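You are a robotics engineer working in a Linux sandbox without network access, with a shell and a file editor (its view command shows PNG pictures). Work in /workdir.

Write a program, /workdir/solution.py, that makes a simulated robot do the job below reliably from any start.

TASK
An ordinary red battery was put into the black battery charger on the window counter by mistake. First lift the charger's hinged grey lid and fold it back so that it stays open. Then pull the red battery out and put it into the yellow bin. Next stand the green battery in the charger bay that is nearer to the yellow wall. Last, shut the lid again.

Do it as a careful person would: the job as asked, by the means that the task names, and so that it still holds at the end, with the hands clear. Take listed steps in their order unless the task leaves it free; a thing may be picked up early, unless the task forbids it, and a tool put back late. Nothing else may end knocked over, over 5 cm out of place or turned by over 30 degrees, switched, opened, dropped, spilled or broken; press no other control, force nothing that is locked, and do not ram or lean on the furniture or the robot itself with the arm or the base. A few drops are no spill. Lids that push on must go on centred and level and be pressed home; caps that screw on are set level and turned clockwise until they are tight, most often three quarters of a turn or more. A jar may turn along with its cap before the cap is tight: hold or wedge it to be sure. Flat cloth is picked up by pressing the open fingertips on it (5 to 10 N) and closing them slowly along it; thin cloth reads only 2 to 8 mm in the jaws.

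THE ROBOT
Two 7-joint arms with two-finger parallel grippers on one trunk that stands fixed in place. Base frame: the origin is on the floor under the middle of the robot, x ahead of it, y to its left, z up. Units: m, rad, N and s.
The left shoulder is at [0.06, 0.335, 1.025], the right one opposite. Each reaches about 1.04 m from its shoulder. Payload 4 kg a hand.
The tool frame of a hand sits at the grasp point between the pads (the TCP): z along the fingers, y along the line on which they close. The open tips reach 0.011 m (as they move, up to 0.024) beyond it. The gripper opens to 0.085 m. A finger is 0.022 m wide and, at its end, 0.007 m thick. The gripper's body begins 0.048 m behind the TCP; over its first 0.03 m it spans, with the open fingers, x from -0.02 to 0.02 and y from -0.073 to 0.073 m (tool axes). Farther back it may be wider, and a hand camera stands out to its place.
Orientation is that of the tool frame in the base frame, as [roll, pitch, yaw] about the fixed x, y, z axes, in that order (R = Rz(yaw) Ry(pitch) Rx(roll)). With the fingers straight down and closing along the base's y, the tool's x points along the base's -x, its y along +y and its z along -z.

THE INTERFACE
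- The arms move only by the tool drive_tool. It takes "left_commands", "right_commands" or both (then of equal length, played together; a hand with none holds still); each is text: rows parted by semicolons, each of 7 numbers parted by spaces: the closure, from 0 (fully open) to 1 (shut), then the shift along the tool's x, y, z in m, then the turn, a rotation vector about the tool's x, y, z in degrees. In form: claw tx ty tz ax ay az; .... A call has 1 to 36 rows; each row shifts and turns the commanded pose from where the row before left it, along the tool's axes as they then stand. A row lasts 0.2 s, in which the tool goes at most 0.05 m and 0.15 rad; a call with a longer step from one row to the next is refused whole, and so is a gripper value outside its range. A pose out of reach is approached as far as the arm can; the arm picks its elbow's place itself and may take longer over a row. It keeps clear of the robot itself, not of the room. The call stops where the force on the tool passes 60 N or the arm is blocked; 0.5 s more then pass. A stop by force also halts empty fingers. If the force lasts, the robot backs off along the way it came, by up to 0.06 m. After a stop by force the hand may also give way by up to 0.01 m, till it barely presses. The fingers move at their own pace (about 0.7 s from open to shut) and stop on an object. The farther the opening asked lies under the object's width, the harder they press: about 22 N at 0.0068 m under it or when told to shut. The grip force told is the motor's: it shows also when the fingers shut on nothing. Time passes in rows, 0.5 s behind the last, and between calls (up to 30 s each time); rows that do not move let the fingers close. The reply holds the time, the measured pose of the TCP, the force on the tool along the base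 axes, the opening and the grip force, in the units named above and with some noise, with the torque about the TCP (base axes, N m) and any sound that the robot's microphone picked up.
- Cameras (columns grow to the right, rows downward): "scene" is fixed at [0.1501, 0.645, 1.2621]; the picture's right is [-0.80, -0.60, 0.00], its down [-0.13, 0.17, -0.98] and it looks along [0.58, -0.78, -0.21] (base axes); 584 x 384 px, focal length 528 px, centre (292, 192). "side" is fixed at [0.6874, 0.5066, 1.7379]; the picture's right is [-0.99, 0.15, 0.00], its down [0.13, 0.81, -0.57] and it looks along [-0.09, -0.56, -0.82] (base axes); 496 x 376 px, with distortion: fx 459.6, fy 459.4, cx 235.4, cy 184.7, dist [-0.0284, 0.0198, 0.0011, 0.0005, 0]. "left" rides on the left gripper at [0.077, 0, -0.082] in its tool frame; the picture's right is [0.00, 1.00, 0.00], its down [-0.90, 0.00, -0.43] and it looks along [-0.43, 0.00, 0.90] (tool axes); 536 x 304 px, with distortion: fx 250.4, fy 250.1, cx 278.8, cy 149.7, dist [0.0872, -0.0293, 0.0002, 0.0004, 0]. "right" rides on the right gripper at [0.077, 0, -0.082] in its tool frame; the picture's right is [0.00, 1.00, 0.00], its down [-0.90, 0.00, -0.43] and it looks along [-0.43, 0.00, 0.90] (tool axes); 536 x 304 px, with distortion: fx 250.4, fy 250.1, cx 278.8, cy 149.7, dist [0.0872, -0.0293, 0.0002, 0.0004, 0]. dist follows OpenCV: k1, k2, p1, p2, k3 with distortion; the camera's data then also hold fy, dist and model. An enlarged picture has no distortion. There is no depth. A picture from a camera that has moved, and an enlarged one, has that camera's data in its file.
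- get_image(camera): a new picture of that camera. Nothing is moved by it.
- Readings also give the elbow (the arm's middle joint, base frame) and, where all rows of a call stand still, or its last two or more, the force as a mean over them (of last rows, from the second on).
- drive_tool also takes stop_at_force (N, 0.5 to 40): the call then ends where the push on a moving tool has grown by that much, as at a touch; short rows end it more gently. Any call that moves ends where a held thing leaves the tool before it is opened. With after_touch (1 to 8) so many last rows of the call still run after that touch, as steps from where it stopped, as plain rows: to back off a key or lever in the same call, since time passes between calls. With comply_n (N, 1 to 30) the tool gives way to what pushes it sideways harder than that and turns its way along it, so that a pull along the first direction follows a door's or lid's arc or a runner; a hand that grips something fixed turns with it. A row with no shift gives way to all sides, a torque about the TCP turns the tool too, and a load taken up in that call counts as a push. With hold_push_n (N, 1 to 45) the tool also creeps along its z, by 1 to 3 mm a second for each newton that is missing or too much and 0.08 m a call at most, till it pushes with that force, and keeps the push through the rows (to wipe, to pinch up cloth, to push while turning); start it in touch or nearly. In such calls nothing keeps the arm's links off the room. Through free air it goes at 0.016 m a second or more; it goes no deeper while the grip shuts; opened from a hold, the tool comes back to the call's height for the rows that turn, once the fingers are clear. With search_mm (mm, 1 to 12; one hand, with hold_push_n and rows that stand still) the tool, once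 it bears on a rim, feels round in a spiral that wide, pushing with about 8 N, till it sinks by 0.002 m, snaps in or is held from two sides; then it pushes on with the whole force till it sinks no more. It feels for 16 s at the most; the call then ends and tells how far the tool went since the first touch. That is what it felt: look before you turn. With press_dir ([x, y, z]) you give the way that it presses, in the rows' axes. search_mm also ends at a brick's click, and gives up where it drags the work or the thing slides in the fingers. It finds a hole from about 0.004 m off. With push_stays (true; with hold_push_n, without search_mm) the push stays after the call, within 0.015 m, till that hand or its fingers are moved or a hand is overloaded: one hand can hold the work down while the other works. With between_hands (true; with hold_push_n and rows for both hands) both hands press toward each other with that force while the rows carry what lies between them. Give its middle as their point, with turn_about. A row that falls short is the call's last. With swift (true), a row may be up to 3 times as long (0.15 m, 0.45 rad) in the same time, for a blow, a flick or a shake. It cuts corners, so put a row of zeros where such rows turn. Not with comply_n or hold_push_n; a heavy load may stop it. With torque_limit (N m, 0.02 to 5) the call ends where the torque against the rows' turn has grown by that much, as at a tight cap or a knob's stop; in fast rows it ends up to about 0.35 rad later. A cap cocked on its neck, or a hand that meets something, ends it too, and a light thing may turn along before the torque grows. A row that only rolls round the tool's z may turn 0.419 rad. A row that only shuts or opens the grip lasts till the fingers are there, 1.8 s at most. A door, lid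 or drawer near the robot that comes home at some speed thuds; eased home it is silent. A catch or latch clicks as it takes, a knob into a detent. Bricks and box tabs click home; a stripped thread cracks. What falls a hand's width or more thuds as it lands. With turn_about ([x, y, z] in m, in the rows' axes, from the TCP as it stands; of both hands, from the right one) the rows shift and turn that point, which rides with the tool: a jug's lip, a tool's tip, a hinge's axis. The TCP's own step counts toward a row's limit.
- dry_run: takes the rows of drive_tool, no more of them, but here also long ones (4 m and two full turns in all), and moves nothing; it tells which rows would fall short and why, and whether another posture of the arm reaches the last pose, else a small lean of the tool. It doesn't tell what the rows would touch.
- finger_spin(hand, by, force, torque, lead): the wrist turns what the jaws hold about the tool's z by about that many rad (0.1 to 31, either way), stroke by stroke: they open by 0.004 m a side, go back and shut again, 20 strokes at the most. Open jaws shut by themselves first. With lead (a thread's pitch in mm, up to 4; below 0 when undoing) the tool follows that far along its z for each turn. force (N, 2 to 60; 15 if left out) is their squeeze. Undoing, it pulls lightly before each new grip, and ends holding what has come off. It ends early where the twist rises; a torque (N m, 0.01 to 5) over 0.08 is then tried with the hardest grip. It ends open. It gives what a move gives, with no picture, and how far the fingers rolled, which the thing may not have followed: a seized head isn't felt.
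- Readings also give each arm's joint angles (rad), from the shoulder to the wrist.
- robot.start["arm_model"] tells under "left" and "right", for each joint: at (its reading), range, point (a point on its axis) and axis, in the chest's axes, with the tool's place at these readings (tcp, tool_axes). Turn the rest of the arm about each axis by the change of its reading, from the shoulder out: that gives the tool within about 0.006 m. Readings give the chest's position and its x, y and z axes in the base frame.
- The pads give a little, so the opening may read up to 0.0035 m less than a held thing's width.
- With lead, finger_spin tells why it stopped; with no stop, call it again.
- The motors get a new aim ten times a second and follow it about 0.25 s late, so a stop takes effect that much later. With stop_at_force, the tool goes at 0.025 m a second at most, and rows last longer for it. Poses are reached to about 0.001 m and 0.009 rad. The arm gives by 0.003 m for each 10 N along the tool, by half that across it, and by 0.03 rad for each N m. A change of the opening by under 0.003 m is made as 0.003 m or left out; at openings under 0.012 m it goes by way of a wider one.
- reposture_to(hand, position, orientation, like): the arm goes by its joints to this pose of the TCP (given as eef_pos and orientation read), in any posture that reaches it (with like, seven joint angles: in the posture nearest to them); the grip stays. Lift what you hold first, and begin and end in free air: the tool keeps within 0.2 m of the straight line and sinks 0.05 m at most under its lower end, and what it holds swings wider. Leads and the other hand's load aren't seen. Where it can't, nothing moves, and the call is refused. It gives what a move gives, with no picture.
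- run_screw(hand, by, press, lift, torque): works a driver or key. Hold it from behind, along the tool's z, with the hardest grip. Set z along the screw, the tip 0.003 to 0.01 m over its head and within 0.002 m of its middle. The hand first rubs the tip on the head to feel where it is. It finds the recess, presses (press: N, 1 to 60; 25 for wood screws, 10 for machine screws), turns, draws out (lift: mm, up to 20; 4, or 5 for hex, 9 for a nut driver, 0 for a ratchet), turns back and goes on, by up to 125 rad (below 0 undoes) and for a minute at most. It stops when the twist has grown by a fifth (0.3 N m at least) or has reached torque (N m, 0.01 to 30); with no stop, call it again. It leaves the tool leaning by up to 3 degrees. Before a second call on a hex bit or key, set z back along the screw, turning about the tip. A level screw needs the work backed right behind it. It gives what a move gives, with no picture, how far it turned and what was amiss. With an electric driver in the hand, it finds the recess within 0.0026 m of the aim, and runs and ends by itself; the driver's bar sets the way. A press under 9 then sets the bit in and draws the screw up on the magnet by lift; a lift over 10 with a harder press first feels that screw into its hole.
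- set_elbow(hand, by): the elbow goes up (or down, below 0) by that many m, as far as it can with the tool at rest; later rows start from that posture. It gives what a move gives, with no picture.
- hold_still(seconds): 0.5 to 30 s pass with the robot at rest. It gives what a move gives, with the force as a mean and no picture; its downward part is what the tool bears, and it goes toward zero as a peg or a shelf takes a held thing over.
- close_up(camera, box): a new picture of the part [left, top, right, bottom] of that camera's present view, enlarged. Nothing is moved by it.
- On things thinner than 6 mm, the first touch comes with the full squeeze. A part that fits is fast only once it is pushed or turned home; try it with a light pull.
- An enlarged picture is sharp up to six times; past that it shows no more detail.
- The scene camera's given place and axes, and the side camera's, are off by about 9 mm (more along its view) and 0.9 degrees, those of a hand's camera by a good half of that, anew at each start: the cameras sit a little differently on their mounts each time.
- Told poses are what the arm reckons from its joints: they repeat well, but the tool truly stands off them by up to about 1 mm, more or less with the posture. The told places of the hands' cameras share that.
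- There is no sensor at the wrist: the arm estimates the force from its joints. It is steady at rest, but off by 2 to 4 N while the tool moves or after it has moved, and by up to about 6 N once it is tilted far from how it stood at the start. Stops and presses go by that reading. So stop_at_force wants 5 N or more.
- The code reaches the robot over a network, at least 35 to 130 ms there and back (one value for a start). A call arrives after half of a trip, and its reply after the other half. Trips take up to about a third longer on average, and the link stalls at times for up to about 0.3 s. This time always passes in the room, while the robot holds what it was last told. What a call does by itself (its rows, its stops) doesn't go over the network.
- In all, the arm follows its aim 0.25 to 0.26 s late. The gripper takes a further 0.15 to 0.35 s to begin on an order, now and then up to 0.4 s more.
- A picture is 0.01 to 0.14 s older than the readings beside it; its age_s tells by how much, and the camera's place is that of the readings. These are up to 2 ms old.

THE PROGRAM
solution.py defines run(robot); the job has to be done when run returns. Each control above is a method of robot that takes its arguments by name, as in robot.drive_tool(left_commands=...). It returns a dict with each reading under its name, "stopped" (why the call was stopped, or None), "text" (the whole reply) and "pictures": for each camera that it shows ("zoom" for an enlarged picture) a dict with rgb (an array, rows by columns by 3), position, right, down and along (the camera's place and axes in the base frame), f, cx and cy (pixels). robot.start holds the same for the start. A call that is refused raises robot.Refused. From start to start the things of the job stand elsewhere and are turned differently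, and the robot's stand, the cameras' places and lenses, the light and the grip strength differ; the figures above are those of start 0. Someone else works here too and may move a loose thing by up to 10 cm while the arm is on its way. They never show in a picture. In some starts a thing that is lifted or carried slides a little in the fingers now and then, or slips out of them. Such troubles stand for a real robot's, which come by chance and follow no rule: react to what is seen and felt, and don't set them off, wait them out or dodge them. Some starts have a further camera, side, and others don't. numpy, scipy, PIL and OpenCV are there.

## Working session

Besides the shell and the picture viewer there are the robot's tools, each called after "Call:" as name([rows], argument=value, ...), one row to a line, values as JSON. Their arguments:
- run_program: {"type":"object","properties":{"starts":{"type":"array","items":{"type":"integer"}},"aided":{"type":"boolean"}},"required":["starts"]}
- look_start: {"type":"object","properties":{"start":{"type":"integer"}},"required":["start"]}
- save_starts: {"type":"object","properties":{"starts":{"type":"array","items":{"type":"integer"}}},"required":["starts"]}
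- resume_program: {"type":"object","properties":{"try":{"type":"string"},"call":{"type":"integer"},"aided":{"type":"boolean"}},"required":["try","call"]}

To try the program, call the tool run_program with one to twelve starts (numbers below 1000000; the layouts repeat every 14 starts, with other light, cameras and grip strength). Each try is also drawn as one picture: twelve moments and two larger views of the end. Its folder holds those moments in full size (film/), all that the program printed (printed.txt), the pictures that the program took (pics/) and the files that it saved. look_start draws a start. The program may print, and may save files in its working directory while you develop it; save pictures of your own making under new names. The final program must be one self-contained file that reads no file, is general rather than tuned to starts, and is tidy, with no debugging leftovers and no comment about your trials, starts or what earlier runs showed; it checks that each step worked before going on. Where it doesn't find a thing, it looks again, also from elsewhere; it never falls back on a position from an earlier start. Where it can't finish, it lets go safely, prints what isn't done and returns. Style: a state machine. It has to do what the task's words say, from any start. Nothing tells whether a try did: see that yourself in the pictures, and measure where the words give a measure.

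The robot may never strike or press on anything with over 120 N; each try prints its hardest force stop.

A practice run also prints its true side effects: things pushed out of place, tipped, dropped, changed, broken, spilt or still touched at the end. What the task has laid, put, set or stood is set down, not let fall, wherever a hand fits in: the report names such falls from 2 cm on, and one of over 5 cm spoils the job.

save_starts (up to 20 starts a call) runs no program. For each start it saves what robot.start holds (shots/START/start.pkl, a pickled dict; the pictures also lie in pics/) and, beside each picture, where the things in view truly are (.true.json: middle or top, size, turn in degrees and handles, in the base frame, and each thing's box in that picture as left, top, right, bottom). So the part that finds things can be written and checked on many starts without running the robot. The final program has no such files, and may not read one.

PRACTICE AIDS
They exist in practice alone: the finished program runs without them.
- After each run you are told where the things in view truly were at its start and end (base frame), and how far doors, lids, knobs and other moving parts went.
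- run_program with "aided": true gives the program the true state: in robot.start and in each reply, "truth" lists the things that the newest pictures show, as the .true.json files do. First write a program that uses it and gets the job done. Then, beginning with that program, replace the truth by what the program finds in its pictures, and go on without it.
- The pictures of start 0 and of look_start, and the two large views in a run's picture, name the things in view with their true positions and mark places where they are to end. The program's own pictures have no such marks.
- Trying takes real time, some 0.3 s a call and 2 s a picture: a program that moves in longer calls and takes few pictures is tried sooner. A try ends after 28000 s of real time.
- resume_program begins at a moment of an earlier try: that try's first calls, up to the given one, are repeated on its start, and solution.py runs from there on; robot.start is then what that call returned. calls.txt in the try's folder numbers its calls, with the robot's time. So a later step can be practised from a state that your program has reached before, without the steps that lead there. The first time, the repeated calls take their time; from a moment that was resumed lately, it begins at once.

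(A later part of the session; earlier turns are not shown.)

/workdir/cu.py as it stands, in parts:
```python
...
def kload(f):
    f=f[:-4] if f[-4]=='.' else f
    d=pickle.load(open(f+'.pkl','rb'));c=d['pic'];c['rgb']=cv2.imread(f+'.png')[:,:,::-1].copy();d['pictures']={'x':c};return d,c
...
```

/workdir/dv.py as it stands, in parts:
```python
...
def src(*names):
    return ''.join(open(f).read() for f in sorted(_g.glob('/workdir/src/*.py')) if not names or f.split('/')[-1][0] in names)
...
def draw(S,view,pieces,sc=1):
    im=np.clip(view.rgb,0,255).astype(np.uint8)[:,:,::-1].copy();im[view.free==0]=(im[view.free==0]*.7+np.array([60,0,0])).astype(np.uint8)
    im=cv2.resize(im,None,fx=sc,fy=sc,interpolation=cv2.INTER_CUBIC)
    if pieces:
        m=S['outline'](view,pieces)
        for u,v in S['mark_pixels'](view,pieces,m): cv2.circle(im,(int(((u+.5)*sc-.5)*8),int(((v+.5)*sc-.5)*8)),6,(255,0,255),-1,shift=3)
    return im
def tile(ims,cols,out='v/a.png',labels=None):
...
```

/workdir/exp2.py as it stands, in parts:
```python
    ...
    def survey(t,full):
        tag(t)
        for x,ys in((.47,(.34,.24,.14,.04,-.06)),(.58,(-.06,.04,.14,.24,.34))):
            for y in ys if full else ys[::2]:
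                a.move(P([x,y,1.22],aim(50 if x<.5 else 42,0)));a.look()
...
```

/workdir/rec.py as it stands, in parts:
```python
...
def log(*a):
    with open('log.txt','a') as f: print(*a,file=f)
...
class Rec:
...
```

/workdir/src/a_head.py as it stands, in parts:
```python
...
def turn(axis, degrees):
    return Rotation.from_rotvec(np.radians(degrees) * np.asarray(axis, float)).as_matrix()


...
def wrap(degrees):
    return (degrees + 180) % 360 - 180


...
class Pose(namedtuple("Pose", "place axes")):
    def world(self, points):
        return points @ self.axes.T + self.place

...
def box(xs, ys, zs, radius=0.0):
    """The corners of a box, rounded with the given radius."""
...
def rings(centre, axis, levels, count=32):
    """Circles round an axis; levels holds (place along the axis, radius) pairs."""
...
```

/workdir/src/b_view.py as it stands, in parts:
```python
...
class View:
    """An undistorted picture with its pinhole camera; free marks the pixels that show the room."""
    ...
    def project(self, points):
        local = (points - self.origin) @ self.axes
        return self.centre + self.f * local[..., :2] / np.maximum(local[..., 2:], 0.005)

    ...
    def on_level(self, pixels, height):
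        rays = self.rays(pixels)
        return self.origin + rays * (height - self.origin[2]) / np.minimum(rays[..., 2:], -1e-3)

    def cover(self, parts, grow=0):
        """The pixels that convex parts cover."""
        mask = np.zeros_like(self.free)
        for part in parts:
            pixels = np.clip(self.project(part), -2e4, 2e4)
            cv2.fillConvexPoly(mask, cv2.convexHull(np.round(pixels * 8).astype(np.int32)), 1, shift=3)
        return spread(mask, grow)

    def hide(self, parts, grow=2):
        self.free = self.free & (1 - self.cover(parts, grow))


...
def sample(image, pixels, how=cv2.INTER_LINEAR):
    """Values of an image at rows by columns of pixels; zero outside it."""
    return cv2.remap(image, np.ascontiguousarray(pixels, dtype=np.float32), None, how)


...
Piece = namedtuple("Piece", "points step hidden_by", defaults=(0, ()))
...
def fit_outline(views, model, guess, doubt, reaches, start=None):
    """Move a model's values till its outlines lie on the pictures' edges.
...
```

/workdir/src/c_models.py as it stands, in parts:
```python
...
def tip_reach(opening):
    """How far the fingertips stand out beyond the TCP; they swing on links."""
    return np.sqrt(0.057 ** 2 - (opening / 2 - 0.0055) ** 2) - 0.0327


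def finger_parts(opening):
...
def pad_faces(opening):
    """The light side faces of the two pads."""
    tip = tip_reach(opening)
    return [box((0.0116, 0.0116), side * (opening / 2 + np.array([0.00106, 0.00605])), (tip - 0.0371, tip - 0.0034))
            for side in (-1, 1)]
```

Call:
run_program(starts=[21,25,28,29,32,33], aided=true)

```text
start 21: the program ran to its end; ended at 139 s after 104 calls; force stops 0; side effects: none; picture: runs/008_start21/film.png
truly, at the start (base frame, m): battery charger lid middle [0.853, 0.17, 0.973], turned to -0.0 degrees (shut 0.0, open 100.0); battery middle [0.838, 0.2, 0.94], turned 0.0 degrees; parts bin middle [0.591, -0.081, 0.925], turned 178.0 degrees; rechargeable battery middle [0.796, 0.295, 0.905], turned -69.0 degrees; battery charger first bay top [0.838, 0.2, 0.915], turned -90.0 degrees; light bulb middle [0.618, 0.31, 0.945], turned -90.0 degrees; light bulb middle [0.618, 0.4, 0.945], turned -90.0 degrees; hard disk middle [0.598, -0.35, 0.965], turned -90.0 degrees; bulb rack middle [0.618, 0.4, 0.897], turned -90.0 degrees; light bulb middle [0.618, 0.49, 0.945], turned -90.0 degrees; disk stand middle [0.598, -0.35, 0.911], turned -90.0 degrees
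truly, at the end (base frame, m): battery charger lid middle [0.907, 0.17, 1.027], turned to 99.4 degrees (shut 0.0, open 100.0); battery middle [0.644, 0.238, 0.893], turned 139.0 degrees; parts bin middle [0.591, -0.081, 0.925], turned 178.0 degrees; rechargeable battery middle [0.766, 0.133, 0.893], turned 157.0 degrees; battery charger first bay top [0.838, 0.2, 0.915], turned -90.0 degrees; charging pad middle [0.808, -0.05, 0.888], turned -90.0 degrees; battery charger middle [0.848, 0.17, 0.924], turned -90.0 degrees; light bulb middle [0.618, 0.31, 0.945], turned -90.0 degrees; window counter second drawer middle [0.697, -0.145, 0.741], slid to 0.0 (shut 0.0, open 0.335); camera head middle [0.848, -0.25, 1.0], turned to -0.0 degrees (shut -90.0, open 90.0); hard disk middle [0.598, -0.35, 0.965], turned -90.0 degrees; charging pad cord middle [0.961, -0.073, 0.9]; battery charger cord middle [0.958, 0.148, 0.9]; charging pad plug middle [0.996, -0.085, 0.98], turned -90.0 degrees; battery charger plug middle [0.996, 0.135, 0.98], turned -90.0 degrees; light bulb middle [0.618, 0.4, 0.945], turned -90.0 degrees
truly, parts that move: battery charger lid turns from 0 (shut) to 100 (open) degrees: -0 at the start, -0 to 99.4 on the way, 99.4 at the end; bulb tester test switch turns from -28 (shut) to 28 (open) degrees: -28 at the start, -28 to -28 on the way, -28 at the end; camera head turns from -90 (shut) to 90 (open) degrees: -0 at the start, -0 to -0 on the way, -0 at the end; camera recorder left key slides from 0 (shut) to 3 (open) mm: -0 at the start, -0 to -0 on the way, -0 at the end; window counter first drawer slides from 0 (shut) to 335 (open) mm: 0 at the start, 0 to 0 on the way, 0 at the end; window counter second drawer slides from 0 (shut) to 335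 (open) mm: 0 at the start, 0 to 0 on the way, 0 at the end

start 25: the program ran to its end; ended at 133 s after 104 calls; force stops 0; side effects: none; picture: runs/008_start25/film.png
truly, at the start (base frame, m): battery charger lid middle [0.853, 0.12, 0.973], turned to -0.0 degrees (shut 0.0, open 100.0); battery middle [0.838, 0.15, 0.94], turned 0.0 degrees; parts bin middle [0.588, -0.179, 0.925], turned -172.0 degrees; rechargeable battery middle [0.772, 0.27, 0.905], turned 37.0 degrees; battery charger first bay top [0.838, 0.15, 0.915], turned -90.0 degrees; light bulb middle [0.618, 0.26, 0.945], turned -90.0 degrees; light bulb middle [0.618, 0.35, 0.945], turned -90.0 degrees; light bulb middle [0.618, 0.44, 0.945], turned -90.0 degrees; bulb rack middle [0.618, 0.35, 0.897], turned -90.0 degrees; hard disk middle [0.598, -0.4, 0.965], turned -90.0 degrees
truly, at the end (base frame, m): battery charger lid middle [0.907, 0.12, 1.027], turned to 99.3 degrees (shut 0.0, open 100.0); battery middle [0.837, 0.149, 0.94], turned 5.0 degrees; parts bin middle [0.588, -0.179, 0.925], turned -172.0 degrees; rechargeable battery middle [0.825, 0.235, 0.905], turned 40.0 degrees; battery charger first bay top [0.838, 0.15, 0.915], turned -90.0 degrees; light bulb middle [0.618, 0.26, 0.945], turned -90.0 degrees; battery charger middle [0.848, 0.12, 0.924], turned -90.0 degrees; light bulb middle [0.618, 0.35, 0.945], turned -90.0 degrees; bulb tester test switch middle [0.824, 0.345, 0.948], turned to -28.0 degrees (shut -28.0, open 28.0); bulb rack middle [0.618, 0.35, 0.897], turned -90.0 degrees; charging pad middle [0.808, -0.1, 0.888], turned -90.0 degrees; battery charger cord middle [0.958, 0.098, 0.9]; battery charger plug middle [0.996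, 0.085, 0.98], turned -90.0 degrees; bulb tester middle [0.838, 0.39, 0.921], turned -90.0 degrees; window counter first drawer middle [0.697, 0.275, 0.741], slid to 0.0 (shut 0.0, open 0.335); light bulb middle [0.618, 0.44, 0.945], turned -90.0 degrees
truly, parts that move: battery charger lid turns from 0 (shut) to 100 (open) degrees: -0 at the start, -0 to 99.3 on the way, 99.3 at the end; bulb tester test switch turns from -28 (shut) to 28 (open) degrees: -28 at the start, -28 to -28 on the way, -28 at the end; camera head turns from -90 (shut) to 90 (open) degrees: -0 at the start, -0 to -0 on the way, -0 at the end; window counter first drawer slides from 0 (shut) to 335 (open) mm: 0 at the start, 0 to 0 on the way, 0 at the end

start 28: the program ran to its end; ended at 140 s after 104 calls; force stops 0; side effects: dry cell was dropped, not set down; battery was let fall 11 cm into its place; picture: runs/008_start28/film.png
truly, at the start (base frame, m): battery charger lid middle [0.903, 0.12, 0.973], turned to -0.0 degrees (shut 0.0, open 100.0); battery middle [0.888, 0.15, 0.94], turned 0.0 degrees; parts bin middle [0.627, -0.043, 0.925], turned -163.0 degrees; rechargeable battery middle [0.829, 0.221, 0.905], turned -85.0 degrees; battery charger first bay top [0.888, 0.15, 0.915], turned -90.0 degrees; light bulb middle [0.668, 0.26, 0.945], turned -90.0 degrees; light bulb middle [0.668, 0.35, 0.945], turned -90.0 degrees
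truly, at the end (base frame, m): battery charger lid middle [0.957, 0.12, 1.027], turned to 99.4 degrees (shut 0.0, open 100.0); battery middle [0.759, 0.103, 0.893], turned -99.0 degrees; parts bin middle [0.627, -0.043, 0.925], turned -163.0 degrees; rechargeable battery middle [0.768, 0.173, 0.893], turned -127.0 degrees; battery charger first bay top [0.888, 0.15, 0.915], turned -90.0 degrees; light bulb middle [0.668, 0.26, 0.945], turned -90.0 degrees; light bulb middle [0.668, 0.35, 0.945], turned -90.0 degrees; battery charger middle [0.898, 0.12, 0.924], turned -90.0 degrees; charging pad middle [0.858, -0.1, 0.888], turned -90.0 degrees; bulb rack middle [0.668, 0.35, 0.897], turned -90.0 degrees; window counter first drawer middle [0.747, 0.275, 0.741], slid to 0.0 (shut 0.0, open 0.335); bulb tester test switch middle [0.874, 0.345, 0.948], turned to -28.0 degrees (shut -28.0, open 28.0); light bulb middle [0.668, 0.44, 0.945], turned -90.0 degrees; hard disk middle [0.648, -0.4, 0.965], turned -90.0 degrees; battery charger cord middle [1.008, 0.098, 0.9]; window counter second drawer middle [0.747, -0.195, 0.741], slid to 0.0 (shut 0.0, open 0.335)
truly, parts that move: battery charger lid turns from 0 (shut) to 100 (open) degrees: -0 at the start, -0 to 99.4 on the way, 99.4 at the end; bulb tester test switch turns from -28 (shut) to 28 (open) degrees: -28 at the start, -28 to -28 on the way, -28 at the end; window counter first drawer slides from 0 (shut) to 335 (open) mm: 0 at the start, 0 to 0 on the way, 0 at the end; window counter second drawer slides from 0 (shut) to 335 (open) mm: 0 at the start, 0 to 0 on the way, 0 at the end; camera head turns from -90 (shut) to 90 (open) degrees: -0 at the start, -0 to -0 on the way, -0 at the end

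start 29: the program ran to its end; ended at 132 s after 104 calls; force stops 0; side effects: dry cell was dropped, not set down; battery was let fall 11 cm into its place; picture: runs/008_start29/film.png
truly, at the start (base frame, m): battery charger lid middle [0.853, 0.17, 0.973], turned to -0.0 degrees (shut 0.0, open 100.0); battery middle [0.838, 0.2, 0.94], turned 0.0 degrees; parts bin middle [0.579, -0.016, 0.925], turned 106.0 degrees; rechargeable battery middle [0.682, 0.182, 0.905], turned -98.0 degrees; battery charger first bay top [0.838, 0.2, 0.915], turned -90.0 degrees; hard disk middle [0.598, -0.35, 0.965], turned -90.0 degrees; light bulb middle [0.618, 0.31, 0.945], turned -90.0 degrees; light bulb middle [0.618, 0.4, 0.945], turned -90.0 degrees; disk stand middle [0.598, -0.35, 0.911], turned -90.0 degrees
truly, at the end (base frame, m): battery charger lid middle [0.908, 0.17, 1.027], turned to 99.6 degrees (shut 0.0, open 100.0); battery middle [0.908, 0.042, 0.893], turned 75.0 degrees; parts bin middle [0.579, -0.016, 0.925], turned 106.0 degrees; rechargeable battery middle [0.705, 0.129, 0.893], turned 104.0 degrees; battery charger first bay top [0.838, 0.2, 0.915], turned -90.0 degrees; charging pad middle [0.808, -0.05, 0.888], turned -90.0 degrees; light bulb middle [0.618, 0.31, 0.945], turned -90.0 degrees; battery charger middle [0.848, 0.17, 0.924], turned -90.0 degrees; window counter second drawer middle [0.697, -0.145, 0.741], slid to 0.0 (shut 0.0, open 0.335); hard disk middle [0.598, -0.35, 0.965], turned -90.0 degrees; camera head middle [0.848, -0.25, 1.0], turned to -0.0 degrees (shut -90.0, open 90.0); light bulb middle [0.618, 0.4, 0.945], turned -90.0 degrees; disk stand middle [0.598, -0.35, 0.911], turned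 -90.0 degrees; bulb rack middle [0.618, 0.4, 0.897], turned -90.0 degrees; camera recorder left key middle [0.778, -0.33, 0.933], slid to -0.0 (shut 0.0, open 0.003); charging pad cord middle [0.961, -0.073, 0.9]
truly, parts that move: battery charger lid turns from 0 (shut) to 100 (open) degrees: -0 at the start, -0 to 99.6 on the way, 99.6 at the end; bulb tester test switch turns from -28 (shut) to 28 (open) degrees: -28 at the start, -28 to -28 on the way, -28 at the end; camera head turns from -90 (shut) to 90 (open) degrees: -0 at the start, -0 to -0 on the way, -0 at the end; camera recorder left key slides from 0 (shut) to 3 (open) mm: -0 at the start, -0 to -0 on the way, -0 at the end; window counter first drawer slides from 0 (shut) to 335 (open) mm: 0 at the start, 0 to 0 on the way, 0 at the end; window counter second drawer slides from 0 (shut) to 335 (open) mm: 0 at the start, 0 to 0 on the way, 0 at the end; camera recorder right key slides from 0 (shut) to 3 (open) mm: -0 at the start, -0 to -0 on the way, -0 at the end

start 32: the program ran to its end; ended at 134 s after 104 calls; force stops 0; side effects: dry cell was dropped, not set down; battery was let fall 11 cm into its place; picture: runs/008_start32/film.png
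truly, at the start (base frame, m): battery charger lid middle [0.853, 0.12, 0.973], turned to -0.0 degrees (shut 0.0, open 100.0); battery middle [0.838, 0.15, 0.94], turned 0.0 degrees; parts bin middle [0.584, -0.139, 0.925], turned 9.0 degrees; rechargeable battery middle [0.649, 0.126, 0.905], turned 46.0 degrees; battery charger first bay top [0.838, 0.15, 0.915], turned -90.0 degrees; light bulb middle [0.618, 0.26, 0.945], turned -90.0 degrees; light bulb middle [0.618, 0.35, 0.945], turned -90.0 degrees; hard disk middle [0.598, -0.4, 0.965], turned -90.0 degrees
truly, at the end (base frame, m): battery charger lid middle [0.908, 0.12, 1.027], turned to 100.0 degrees (shut 0.0, open 100.0); battery middle [0.733, 0.157, 0.893], turned -129.0 degrees; parts bin middle [0.584, -0.139, 0.925], turned 9.0 degrees; rechargeable battery middle [0.737, -0.032, 0.893], turned -90.0 degrees; battery charger first bay top [0.838, 0.15, 0.915], turned -90.0 degrees; charging pad middle [0.808, -0.1, 0.888], turned -90.0 degrees; hard disk middle [0.598, -0.4, 0.965], turned -90.0 degrees; disk stand middle [0.598, -0.4, 0.911], turned -90.0 degrees; camera head middle [0.848, -0.3, 1.0], turned to -0.0 degrees (shut -90.0, open 90.0); window counter second drawer middle [0.697, -0.195, 0.741], slid to 0.0 (shut 0.0, open 0.335); camera recorder left key middle [0.778, -0.38, 0.933], slid to -0.0 (shut 0.0, open 0.003); camera recorder right key middle [0.778, -0.422, 0.933], slid to -0.0 (shut 0.0, open 0.003); camera recorder middle [0.828, -0.4, 0.93], turned -90.0 degrees; battery charger middle [0.848, 0.12, 0.924], turned -90.0 degrees; charging pad cord middle [0.961, -0.123, 0.9]; camera recorder record key middle [0.778, -0.464, 0.933], slid to -0.0 (shut 0.0, open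 0.003)
truly, parts that move: battery charger lid turns from 0 (shut) to 100 (open) degrees: -0 at the start, -0 to 100 on the way, 100 at the end; bulb tester test switch turns from -28 (shut) to 28 (open) degrees: -28 at the start, -28 to -28 on the way, -28 at the end; camera head turns from -90 (shut) to 90 (open) degrees: -0 at the start, -0 to -0 on the way, -0 at the end; window counter first drawer slides from 0 (shut) to 335 (open) mm: 0 at the start, 0 to 0 on the way, 0 at the end; window counter second drawer slides from 0 (shut) to 335 (open) mm: 0 at the start, 0 to 0 on the way, 0 at the end; camera recorder left key slides from 0 (shut) to 3 (open) mm: -0 at the start, -0 to -0 on the way, -0 at the end; camera recorder right key slides from 0 (shut) to 3 (open) mm: -0 at the start, -0 to -0 on the way, -0 at the end; camera recorder record key slides from 0 (shut) to 3 (open) mm: -0 at the start, -0 to -0 on the way, -0 at the end

start 33: the program ran to its end; ended at 138 s after 104 calls; force stops 0; side effects: dry cell was dropped, not set down; battery was let fall 12 cm into its place; picture: runs/008_start33/film.png
truly, at the start (base frame, m): battery charger lid middle [0.853, 0.17, 0.973], turned to -0.0 degrees (shut 0.0, open 100.0); battery middle [0.838, 0.2, 0.94], turned 0.0 degrees; parts bin middle [0.579, -0.128, 0.925], turned -20.0 degrees; rechargeable battery middle [0.585, 0.207, 0.905], turned -180.0 degrees; battery charger first bay top [0.838, 0.2, 0.915], turned -90.0 degrees; hard disk middle [0.598, -0.35, 0.965], turned -90.0 degrees; light bulb middle [0.618, 0.31, 0.945], turned -90.0 degrees
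truly, at the end (base frame, m): battery charger lid middle [0.907, 0.17, 1.027], turned to 99.2 degrees (shut 0.0, open 100.0); battery middle [0.694, 0.159, 0.893], turned 76.0 degrees; parts bin middle [0.579, -0.128, 0.925], turned -20.0 degrees; rechargeable battery middle [0.676, -0.008, 0.893], turned 168.0 degrees; battery charger first bay top [0.838, 0.2, 0.915], turned -90.0 degrees; hard disk middle [0.598, -0.35, 0.965], turned -90.0 degrees; disk stand middle [0.598, -0.35, 0.911], turned -90.0 degrees; charging pad middle [0.808, -0.05, 0.888], turned -90.0 degrees; window counter second drawer middle [0.697, -0.145, 0.741], slid to 0.0 (shut 0.0, open 0.335); camera recorder left key middle [0.778, -0.33, 0.933], slid to -0.0 (shut 0.0, open 0.003); camera head middle [0.848, -0.25, 1.0], turned to -0.0 degrees (shut -90.0, open 90.0); camera recorder right key middle [0.778, -0.372, 0.933], slid to -0.0 (shut 0.0, open 0.003); camera recorder middle [0.828, -0.35, 0.93], turned -90.0 degrees; camera recorder record key middle [0.778, -0.414, 0.933], slid to -0.0 (shut 0.0, open 0.003); charging pad cord middle [0.961, -0.073, 0.9]; light bulb middle [0.618, 0.31, 0.945], turned -90.0 degrees
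truly, parts that move: battery charger lid turns from 0 (shut) to 100 (open) degrees: -0 at the start, -0 to 99.2 on the way, 99.2 at the end; camera head turns from -90 (shut) to 90 (open) degrees: -0 at the start, -0 to -0 on the way, -0 at the end; camera recorder left key slides from 0 (shut) to 3 (open) mm: -0 at the start, -0 to -0 on the way, -0 at the end; bulb tester test switch turns from -28 (shut) to 28 (open) degrees: -28 at the start, -28 to -28 on the way, -28 at the end; window counter first drawer slides from 0 (shut) to 335 (open) mm: 0 at the start, 0 to 0 on the way, 0 at the end; window counter second drawer slides from 0 (shut) to 335 (open) mm: 0 at the start, 0 to 0 on the way, 0 at the end; camera recorder right key slides from 0 (shut) to 3 (open) mm: -0 at the start, -0 to -0 on the way, -0 at the end; camera recorder record key slides from 0 (shut) to 3 (open) mm: -0 at the start, -0 to -0 on the way, -0 at the end
```

```bash
cd /workdir
grep -n "pick\|reposture\|elbow" runs/008_start25/log.txt | sed 's/F\[[^]]*\]//' | cut -c1-230 | head -24; grep -h "reposture\|set_elbow" runs/008_start{21,29}/log.txt | sed 's/F\[[^]]*\]//' | cut -c1-150; grep -c "stopped\|out of reach" runs/008*/log.txt
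```

```text
2:11.9 rpads l [0.4495 0.3199 1.2197] t50 h0  o0.0853 g0.1 q[-0.  -0.4 -0.   1.9  0.   0.7 -0. ] e[-0.1   0.33  1.41] reposture_to {'hand': 'left', 'position': [0.45, 0.32, 1.22], 'orientation': [np.float64(3.141592653589793), np.
19:47.2 pick l [0.8248 0.1525 1.0364] t45 h-10  o0.05 g0.1 q[-0.3  1.1 -1.4  1.2  1.6  1.  -0.8] e[0.41 0.43 1.24]   
20:48.5 pick l [0.8247 0.1526 0.9956] t45 h-10  o0.05 g0.1 q[-0.3  1.1 -1.3  1.2  1.6  1.  -0.9] e[0.41 0.44 1.23]   
21:50.2 pick l [0.8257 0.1515 0.9656] t45 h-10  o0.05 g0.1 q[-0.3  1.1 -1.3  1.3  1.7  0.9 -1. ] e[0.42 0.44 1.21]  {'stop_at_force': 6} 
22:51.6 pick l [0.8255 0.1514 0.9663] t45 h-10  o0.0256 g36.8 q[-0.3  1.1 -1.3  1.3  1.7  0.9 -1. ] e[0.42 0.44 1.21]   
23:52.9 pick l [0.825  0.1522 1.0724] t45 h-10  o0.0 g30.2 q[-0.2  1.  -1.4  1.1  1.5  1.1 -0.8] e[0.4  0.43 1.25]   ['stopped in row 4 (left hand): the held thing left the tool; the commanded pose is now the measured one']
24:55.0 pick l [0.7607 0.0748 1.0295] t63 h-2  o0.0 g29.7 q[-0.1  0.9 -1.2  1.6  2.1  1.1 -1.3] e[0.4  0.37 1.27]   
25:56.8 pick l [0.7608 0.0749 1.0297] t63 h-2  o0.0853 g0.1 q[-0.1  0.9 -1.2  1.6  2.1  1.1 -1.3] e[0.4  0.37 1.27]   
26:58.2 pick l [0.7605 0.0756 1.1495] t63 h-2  o0.0853 g0.1 q[-0.1  0.8 -1.3  1.4  1.8  1.1 -1. ] e[0.36 0.37 1.32]   
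27:60.8 pick l [0.5003 0.25   1.2198] t50 h-0  o0.0853 g0.0 q[-1.1  0.6 -2.2  1.8  1.2  1.3 -1.2] e[0.14 0.54 1.38]   
28:62.9 pick l [0.4995 0.2493 1.2196] t50 h0  o0.0853 g0.0 q[-1.8  0.3 -2.4  1.8  0.8  0.9 -0.9] e[0.01 0.44 1.43] set_elbow {'hand': 'left', 'by': 0.3} 
29:69.6 pick l [0.4701 0.2991 1.2198] t50 h-0  o0.0853 g0.0 q[-0.  -0.3 -0.1  1.9  0.1  0.7 -0.1] e[-0.08  0.34  1.42] reposture_to {'hand': 'left', 'position': [0.47, 0.3, 1.22], 'orientation': [np.float64(3.141592653589793), np.
39:92.6 pick l [0.7602 0.2658 1.0021] t35 h20  o0.0504 g0.0 q[-0.   0.7 -0.5  1.3  0.9  0.9 -1.1] e[0.33 0.34 1.35]   
40:94.6 pick l [0.7798 0.2522 0.9593] t35 h21  o0.0504 g0.0 q[ 0.   0.8 -0.5  1.2  0.9  0.9 -1.1] e[0.36 0.33 1.32]   
41:97.1 pick l [0.7802 0.2533 0.9329] t35 h20  o0.0504 g0.2 q[ 0.   0.8 -0.4  1.3  1.   0.8 -1.2] e[0.36 0.33 1.32]  {'stop_at_force': 6} 
42:98.5 pick l [0.7799 0.2531 0.933 ] t35 h20  o0.0 g26.6 q[ 0.   0.8 -0.4  1.3  1.   0.8 -1.2] e[0.36 0.33 1.32]   
43:100.2 pick l [0.7793 0.2523 1.0809] t35 h20  o0.0 g27.6 q[ 0.   0.7 -0.5  1.   0.8  1.1 -0.9] e[0.33 0.33 1.35]   
44:103.0 pick l [0.6551 0.0929 1.03  ] t64 h6  o0.0 g26.8 q[ 0.5  0.5 -0.2  1.9  1.8  0.8 -2.9] e[0.24 0.23 1.39]   
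45:104.6 pick l [0.6559 0.0931 1.0304] t64 h6  o0.0853 g0.1 q[ 0.5  0.5 -0.2  1.9  1.8  0.8 -2.9] e[0.24 0.23 1.39]   
46:106.0 pick l [0.6559 0.0936 1.1508] t64 h6  o0.0853 g0.2 q[ 0.5  0.3 -0.2  1.7  1.5  0.8 -2.4] e[0.18 0.27 1.42]   
47:108.4 pick l [0.4986 0.2498 1.2195] t50 h-0  o0.0853 g0.1 q[ 0.6 -0.2  0.2  1.9  0.6  0.8 -0.7] e[-0.02  0.4   1.43]   
48:109.2 pick l [0.4986 0.2494 1.2193] t50 h-0  o0.0853 g0.0 q[ 0.6 -0.2  0.2  1.9  0.6  0.8 -0.7] e[-0.02  0.4   1.43] set_elbow {'hand': 'left', 'by': 0.3} 
49:111.6 pick l [0.4702 0.3    1.2205] t50 h-0  o0.0853 g0.0 q[ 0.  -0.3 -0.1  1.9  0.1  0.7 -0.1] e[-0.08  0.34  1.42] reposture_to {'hand': 'left', 'position': [0.47, 0.3, 1.22], 'orientation': [np.float64(3.141592653589793), np
12.1 rpads l [0.4502 0.3198 1.2203] t50 h-0  o0.0851 g0.0 q[-0.  -0.4 -0.   1.9  0.   0.7 -0. ] e[-0.1   0.33  1.41] reposture_to {'hand': 'left', 'po
62.3 pick l [0.5003 0.25   1.2193] t50 h0  o0.0849 g0.1 q[-2.   0.3 -2.6  1.8  0.7  0.8 -0.8] e[-0.    0.42  1.43] set_elbow {'hand': 'left', 'by': 0.
69.2 pick l [0.4702 0.2998 1.2201] t50 h-0  o0.0849 g0.0 q[ 0.  -0.3 -0.1  1.9  0.1  0.7 -0.1] e[-0.08  0.34  1.42] reposture_to {'hand': 'left', 'pos
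112.3 pick l [0.4992 0.2495 1.2196] t50 h0  o0.0851 g0.1 q[ 2.8  0.3  2.7  1.9 -0.1  0.7 -0.1] e[-0.05  0.27  1.43] set_elbow {'hand': 'left', 'by': 0
120.5 pick l [0.47   0.3    1.2196] t50 h-0  o0.0851 g0.0 q[ 0.  -0.3 -0.1  1.9  0.1  0.7 -0.2] e[-0.08  0.34  1.42] reposture_to {'hand': 'left', 'po
11.7 rpads l [0.4494 0.3205 1.2203] t50 h0  o0.0851 g0.1 q[-0.  -0.4 -0.   1.9  0.   0.7 -0. ] e[-0.1   0.33  1.41] reposture_to {'hand': 'left', 'pos
64.1 pick l [0.4993 0.25   1.2188] t50 h-0  o0.0851 g0.1 q[ 0.2 -0.2 -0.1  1.9  0.3  0.7 -0.5] e[-0.04  0.35  1.43] set_elbow {'hand': 'left', 'by': 0
65.9 pick l [0.47   0.2998 1.2202] t50 h-0  o0.0851 g0.0 q[ 0.  -0.3 -0.1  1.9  0.1  0.7 -0.1] e[-0.08  0.34  1.42] reposture_to {'hand': 'left', 'pos
110.6 pick l [0.5002 0.2504 1.2186] t50 h-0  o0.0851 g0.1 q[ 0.1 -0.2 -0.2  1.9  0.3  0.7 -0.5] e[-0.04  0.35  1.43] set_elbow {'hand': 'left', 'by': 
112.4 pick l [0.4698 0.3    1.2202] t50 h-0  o0.0851 g0.0 q[ 0.  -0.3 -0.1  1.9  0.1  0.7 -0.1] e[-0.08  0.34  1.42] reposture_to {'hand': 'left', 'po
runs/008_start21/log.txt:0
runs/008_start25/log.txt:1
runs/008_start28/log.txt:0
runs/008_start29/log.txt:0
runs/008_start32/log.txt:0
runs/008_start33/log.txt:0
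```

```bash
cd /workdir
cat >> src/c_models.py <<'E'


# ---------------------------------------------------------------- the things of the job

COUNTER_HEIGHT = 0.88     # as built; the charger's outline then gives it exactly

# The charger's frame lies on the counter under its middle, x toward its back; the lid's lies on the hinge.
BASE = box((-0.0581, 0.0592), (-0.069, 0.069), (0.004, 0.0348), 0.0045)
BACK = box((0.0444, 0.0605), (-0.0698, 0.0698), (0.033, 0.089), 0.0043)
PLATE = box((-0.0955, 0.0003), (-0.0696, 0.0696), (-0.0072, 0.0006), 0.0038)
TAB = box((-0.1135, -0.092), (-0.0252, 0.0252), (-0.007, 0.0004), 0.0036)
HINGE = np.array([0.055, 0.0, 0.097])
BAY, BAY_DEPTH = np.array([-0.01, 0.03, 0.035]), 0.022
LID_OPEN = 100.0

BIN_HALF, BIN_HEIGHT, BIN_FLOOR = np.array([0.07, 0.1]), 0.09, 0.004

RADIUS, LENGTH = 0.013, 0.05
SLEEVE = (-0.022, 0.012)  # the coloured stretch, from the battery's middle toward its top


class Charger(namedtuple("Charger", "place yaw lid")):
    @property
    def pose(self):
        return Pose(self.place, turn(Z, self.yaw))

    def lid_pose(self, angle):
        return Pose(self.pose.world(HINGE), self.pose.axes @ turn(Y, angle))

    def bay(self, side):
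        """The middle of a bay's floor; side is 1 for the left bay and -1 for the right."""
        return self.pose.world(BAY * [1, side, 1])

    def pieces(self):
        lid = self.lid_pose(self.lid)
        return [Piece(self.pose.world(BASE), 1, (1, 2, 3)), Piece(self.pose.world(BACK), 1, (0, 2, 3)),
                Piece(lid.world(PLATE), 0, (3,) if self.lid < 20 else (0, 1, 3)), Piece(lid.world(TAB), 0, (2,))]

    def points(self):
        return np.vstack([piece.points for piece in self.pieces()])


class Bin(namedtuple("Bin", "place yaw")):
    @property
    def pose(self):
        return Pose(self.place, turn(Z, self.yaw))

    def pieces(self):
        return [Piece(self.pose.world(box(*(BIN_HALF[:, None] * [-1, 1]), (0, BIN_HEIGHT), 0.002)))]

    def holds(self, point):
        local = self.pose.local(point)
        return bool((np.abs(local[:2]) < BIN_HALF).all() and local[2] < BIN_HEIGHT - RADIUS)


class Battery(namedtuple("Battery", "centre axis")):
    """The axis runs from the foot to the top."""

    @property
    def foot(self):
        return self.centre - self.axis * LENGTH / 2

    def section(self, *levels):
        return rings(self.centre, self.axis, levels)

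    def points(self):
        return self.section((-0.025, 0.012), (-0.024, RADIUS), (0.0228, RADIUS), (0.0238, 0.012))

    def into(self, pose):
        return Battery(pose.local(self.centre), self.axis @ pose.axes)

    def out_of(self, pose):
        return Battery(pose.world(self.centre), pose.axes @ self.axis)
E
cat > src/d_find.py <<'E'


# ---------------------------------------------------------------- finding things

def grid(*ranges):
    return np.stack(np.meshgrid(*ranges, indexing="ij"), -1).reshape(-1, len(ranges))


def ramp(values, low, high):
    return np.clip((values - low) / (high - low), 0, 1).astype(np.float32)


def shades(view):
    """Hue in degrees, saturation and brightness, against the white of the counter."""
    pixels = view.rgb[view.free > 0]
    grey = pixels[np.ptp(pixels, axis=1) < 0.3 * pixels.max(1)]
    grey = grey if len(grey) > 0.1 * len(pixels) else pixels
    bright = grey[grey.mean(1) >= np.percentile(grey.mean(1), 70)]
    white = np.maximum(np.median(bright, axis=0), 1)
    white = np.maximum(white, 0.8 * white.max())
    return cv2.split(cv2.cvtColor((view.rgb / white).astype(np.float32), cv2.COLOR_RGB2HSV))


def likeness(view, colour):
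    """How much each pixel has the colour, from 0 to 1."""
    hue, saturation, brightness = shades(view)
    if colour == "dark":
        return ramp(brightness, 0.8, 0.6) * ramp(saturation * brightness, 0.2, 0.12)
    middle, width, pale, full = {"yellow": (47, 15, 0.4, 0.55), "green": (100, 38, 0.15, 0.35),
                                 "red": (0, 17, 0.35, 0.55)}[colour]
    return (ramp(np.abs(wrap(hue - middle)), width + 4, width - 4) * ramp(saturation, pale, full)
            * ramp(saturation * brightness, 0.05, 0.1))


def score_places(views, images, places, inside, outside):
    """For each place of a thing, how well points that move with it fall on and off what the images mark."""
    score = np.zeros(len(places))
    for view, image in zip(views, images):
        signed = (2 * image - 1) * view.free
        for points, sign in ((inside, 1), (outside, -1)):
            pixels = view.project(places[:, None] + points)
            score += sign * np.concatenate([sample(signed, part).mean(1)
                                            for part in np.array_split(pixels, len(places) // 30000 + 1)])
    return score


def find_mount(view, tool, opening):
    """How a hand camera sits off its told place, from the pads in its picture; None if they aren't clear."""
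    tip, inner = tip_reach(opening), opening / 2
    along = np.linspace(tip - 0.035, tip - 0.013, 5)
    light = np.vstack([grid([0.0116], inner + np.array([0.0021, 0.005]), along),
                       grid([0.0116], inner + np.linspace(0.0021, 0.005, 5), [tip - 0.036])])
    dark = np.vstack([grid([0.0116], inner + np.array([0.0, 0.0072]), along),
                      grid([0.0116], inner + np.linspace(0.0021, 0.005, 5), [tip - 0.0385])])
    light, dark = (tool.world(np.vstack([points, points * [1, -1, 1]])) for points in (light, dark))
    across = np.arange(-0.012, 0.0121, 0.0006)
    shifts = grid(across, across, np.arange(-0.02, 0.0201, 0.002))
    grey = np.sqrt(np.minimum(view.rgb.mean(2), 160) / 160)
    best = shifts[score_places([view], [grey], -shifts @ view.axes.T, light, dark).argmax()]
    told = Pose(*view.told)

    def model(values):
        true = Pose(told.world(values[:3]), told.axes @ Rotation.from_rotvec(values[3:6]).as_matrix())
        return [Piece(told.world(true.local(tool.world(face)))) for face in pad_faces(opening + values[6])]

    fit = fit_outline([view], model, [0] * 6 + [0.0003], [0.005, 0.005, 0.007] + [0.006] * 3 + [0.0004],
                      (0.0015, 0.001, 0.0005, 0.0003, 0.0002), start=[*best, 0, 0, 0, 0.0003])
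    return fit.values[:6] if fit.support > 0.7 and fit.count > 60 else None


def fit_charger(views, guess, reaches=(0.006, 0.003, 0.0015, 0.0007, 0.0005), height_doubt=0.001):
    def charger(values):
        return Charger(values[:3], *values[3:])

    fit = fit_outline(views, lambda values: charger(values).pieces(), [*guess.place, guess.yaw, guess.lid],
                      [0.01, 0.01, height_doubt, 5, 10], reaches)
    return charger(fit.values), fit.support * (fit.count > 40)


def find_charger(views, level, area, height_doubt=0.001):
    """The charger within an area (ranges of x and y), or None."""
    images = [likeness(view, "dark") for view in views]
    places = grid(*(np.arange(low, high, 0.01) for low, high in area), [level])
    base = grid((-0.05, -0.01, 0.04), (-0.058, 0, 0.058), [0.035])
    around = np.vstack([grid([-0.085], (-0.06, -0.02, 0.02, 0.06), [0.0]),
                        grid((-0.05, -0.02), (-0.09, 0.09), [0.02])])
    plate, beside = (grid((-0.085, -0.05, -0.012), ys, [0.0]) for ys in ((-0.058, 0, 0.058), (-0.09, 0.09)))
    guesses = []
    for yaw, lid in itertools.product((-30, -15, 0, 15, 30), (0.0, 50.0, LID_OPEN)):
        model = Charger(np.zeros(3), yaw, lid)
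        inside, outside = (np.vstack([model.pose.world(low), model.lid_pose(lid).world(high)])
                           for low, high in ((base, plate), (around, beside)))
        score = score_places(views, images, places, inside, outside)
        for _ in range(2):
            best = score.argmax()
            guesses.append((score[best], Charger(places[best], yaw, lid)))
            score[np.linalg.norm(places - places[best], axis=1) < 0.08] = -np.inf
    guesses.sort(key=lambda guess: -guess[0])
    reaches = (0.02, 0.012, 0.008, 0.004, 0.002, 0.001, 0.0006)
    best = None, 0.55
    for _, guess in guesses[:8]:
        found = fit_charger(views, guess, reaches, height_doubt)
        best = max(best, found, key=lambda item: item[1])
        if best[1] > 0.75:
            break
    return best[0]


def find_bin(views, level, area):
    """The yellow bin within an area, or None."""
    images = [likeness(view, "yellow") for view in views]
    places = grid(*(np.arange(low, high, 0.01) for low, high in area), [level])
    border = np.array([spot for spot in grid(np.linspace(-1, 1, 4), np.linspace(-1, 1, 5)) if np.abs(spot).max() == 1])
    inside, outside = (np.column_stack([border * (BIN_HALF + margin), np.full(len(border), BIN_HEIGHT)])
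                       for margin in (-0.01, 0.014))
    guesses = []
    for yaw in range(-90, 90, 10):
        score = score_places(views, images, places, inside @ turn(Z, -yaw), outside @ turn(Z, -yaw))
        guesses.append((score.max(), *places[score.argmax(), :2], yaw))

    def box_at(values):
        return Bin(np.array([*values[:2], level]), values[2])

    fits = [fit_outline(views, lambda values: box_at(values).pieces(), guess[1:], [0.02, 0.02, 10],
                        (0.015, 0.008, 0.004, 0.002, 0.001)) for guess in sorted(guesses)[-3:]]
    fit = max(fits, key=lambda fit: fit.support)
    found = box_at(fit.values)
    covered = [view.cover([found.pieces()[0].points]) * view.free for view in views]
    yellow = sum((image * mask).sum() for image, mask in zip(images, covered)) / max(sum(map(np.sum, covered)), 1)
    return found if fit.support > 0.4 and fit.count > 50 and yellow > 0.5 else None


def find_wall_side(views, charger, tub):
    """1 if the yellow wall is to the left of the charger, -1 if to its right, None if it doesn't show."""
    votes = []
    for view in views:
        wall = (likeness(view, "yellow") > 0.5) & (view.free > view.cover([tub.pieces()[0].points], 6))
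        spots = charger.pose.local(view.on_level(np.argwhere(wall)[:, ::-1], charger.place[2]))
        votes += list(np.sign(spots[spots[:, 0] > -0.25, 1]))
    return int(np.sign(sum(votes))) if abs(sum(votes)) > max(2000, len(votes) / 2) else None
E
cat > ds.py <<'E'
from dv import *
import time,os
def use(*letters):
    S={};exec(src(*letters),S);return S
S=use();globals().update(S)
NEW=['runs/007_start24']+[f'runs/008_start{i}' for i in(21,25,28,29,32,33)]
def files(r,tag): return sorted(glob.glob(f'{r}/k*_{tag}.png'))
def P_of(d,h='left'): return Pose(*pose(d,h))
def mount(r,h='left'):
    d,c=kload(files(r,'pads' if h=='left' else 'rpads')[-1]);return find_mount(View(c),P_of(d,h),d[h+'_opening'])
def vload(f,m,h='left'):
    d,c=kload(f);v=View(c,m);v.hide([P_of(d,h).world(q) for q in finger_parts(max(d[h+'_opening'],0))],int(.015*v.f));v.d=d;return v
def views(r,tag,m): return [vload(f,m) for f in files(r,tag)]
def truth(r,tag='survey',n=-1): return kload(files(r,tag)[n])[0]['all']
E
cat > t2.py <<'E'
from ds import *
AREA=((.5,1.05),(-.5,.6))
ims=[]
for r in NEW:
    t=time.time();m=mount(r);mr=mount(r,'right');t1=time.time()
    print(r[-2:],np.round(m[:3]*1000,1),np.round(np.degrees(m[3:]),2),None if mr is None else np.round(mr[:3]*1000,1))
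    for tag in('survey','lostgreen'):
        t1=time.time();V=views(r,tag,m);V=V[1::2] if tag=='survey' else V;T=truth(r,tag)
        c=find_charger(V,.88,AREA,.02);t2=time.time();b=find_bin(V,c.place[2],AREA);t3=time.time()
        print('   ',np.round((c.place-np.array(T['battery charger']['centre'])+[0,0,.044])*1000,1),round(c.yaw,2),round(c.lid,1),round(fit_charger(V,c)[1],2),'bin',b and (np.round((b.place-T['parts bin']['centre'])[:2]*1000,1),round(wrap(2*(b.yaw-T['parts bin']['yaw']))/2,1)),find_wall_side(V,c,b),round(t2-t1,1),round(t3-t2,1))
    if len(ims)<9: ims+=[draw(S,V[2],c.pieces()+b.pieces()),(np.dstack([likeness(V[2],'dark'),likeness(V[2],'yellow'),likeness(V[2],'yellow')])*255).astype(np.uint8),(np.dstack([0*V[2].free,likeness(V[2],'green'),likeness(V[2],'red')])*255).astype(np.uint8)]
tile(ims,3)
E
python t2.py
```

```text
24 [ 0.7  2.8 -5.7] [ 0.16 -0.   -0.12] [-1.9  5.4  7. ]Traceback (most recent call last):
  File "/workdir/t2.py", line 9, in <module>
    c=find_charger(V,.88,AREA,.02);t2=time.time();b=find_bin(V,c.place[2],AREA);t3=time.time()
                                                               ^^^^^^^
AttributeError: 'NoneType' object has no attribute 'place'
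```

```bash
cd /workdir && cat > t3.py <<'E'
from ds import *
r=NEW[0];m=mount(r);V=views(r,'survey',m)[1::2];T=truth(r)
c=Charger(np.array(T['battery charger']['centre'])-[0,0,.044],0,0)
c2,s=fit_charger(V,c);print(c2,s,[round(fit_charger([v],c2)[1],2) for v in V])
ims=[]
for v in V[2:4]: ims+=[draw(S,v,c2.pieces()),(np.dstack([likeness(v,'dark'),likeness(v,'yellow'),likeness(v,'yellow')])*255).astype(np.uint8),(np.dstack([0*v.free,likeness(v,'green'),likeness(v,'red')])*255).astype(np.uint8)]
tile(ims,3)
E
python t3.py
```

```text
Traceback (most recent call last):
  File "/workdir/t3.py", line 3, in <module>
    c=Charger(np.array(T['battery charger']['centre'])-[0,0,.044],0,0)
                       ~^^^^^^^^^^^^^^^^^^^
KeyError: 'battery charger'
```

View /workdir/v/a.png

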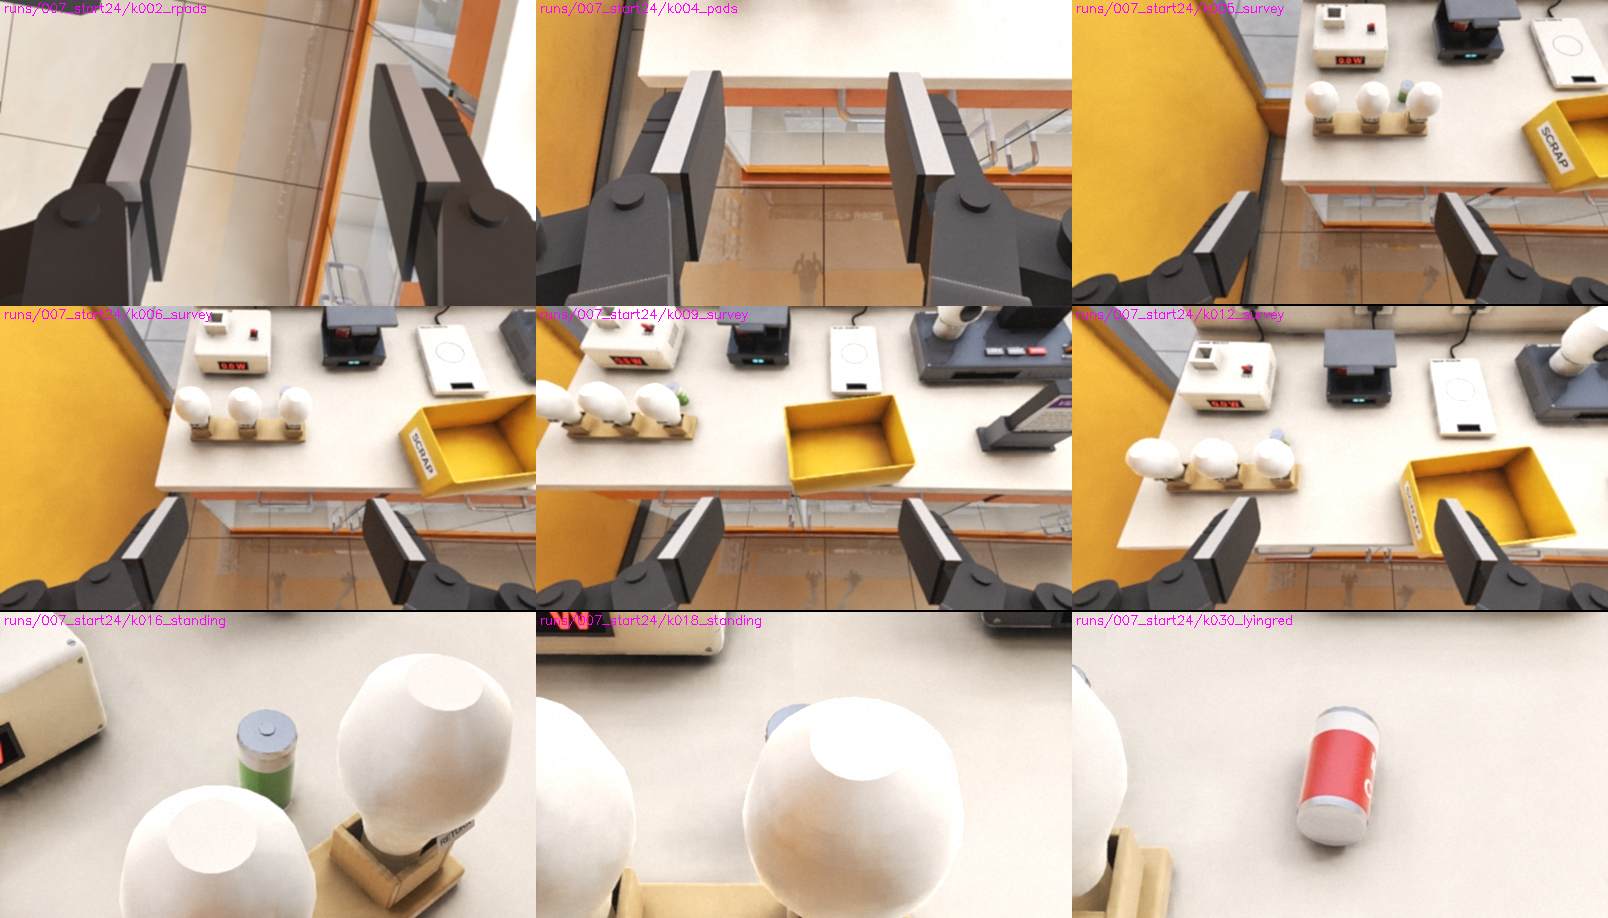

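```bash
cd /workdir && sed -i "s/^def truth.*/def truth(r,tag='survey',n=-1): return {**kload(files(r,'*')[-1])[0]['all'],**kload(files(r,tag)[n])[0]['all']}/" ds.py && python t3.py
```

```text
Charger(place=array([0.8974, 0.0698, 0.879 ]), yaw=np.float64(-0.22588040986318964), lid=np.float64(0.1918566045682135)) 0.6526946107784432 [0.67, 0.73, 0.71, 0.76, 0.77]
```

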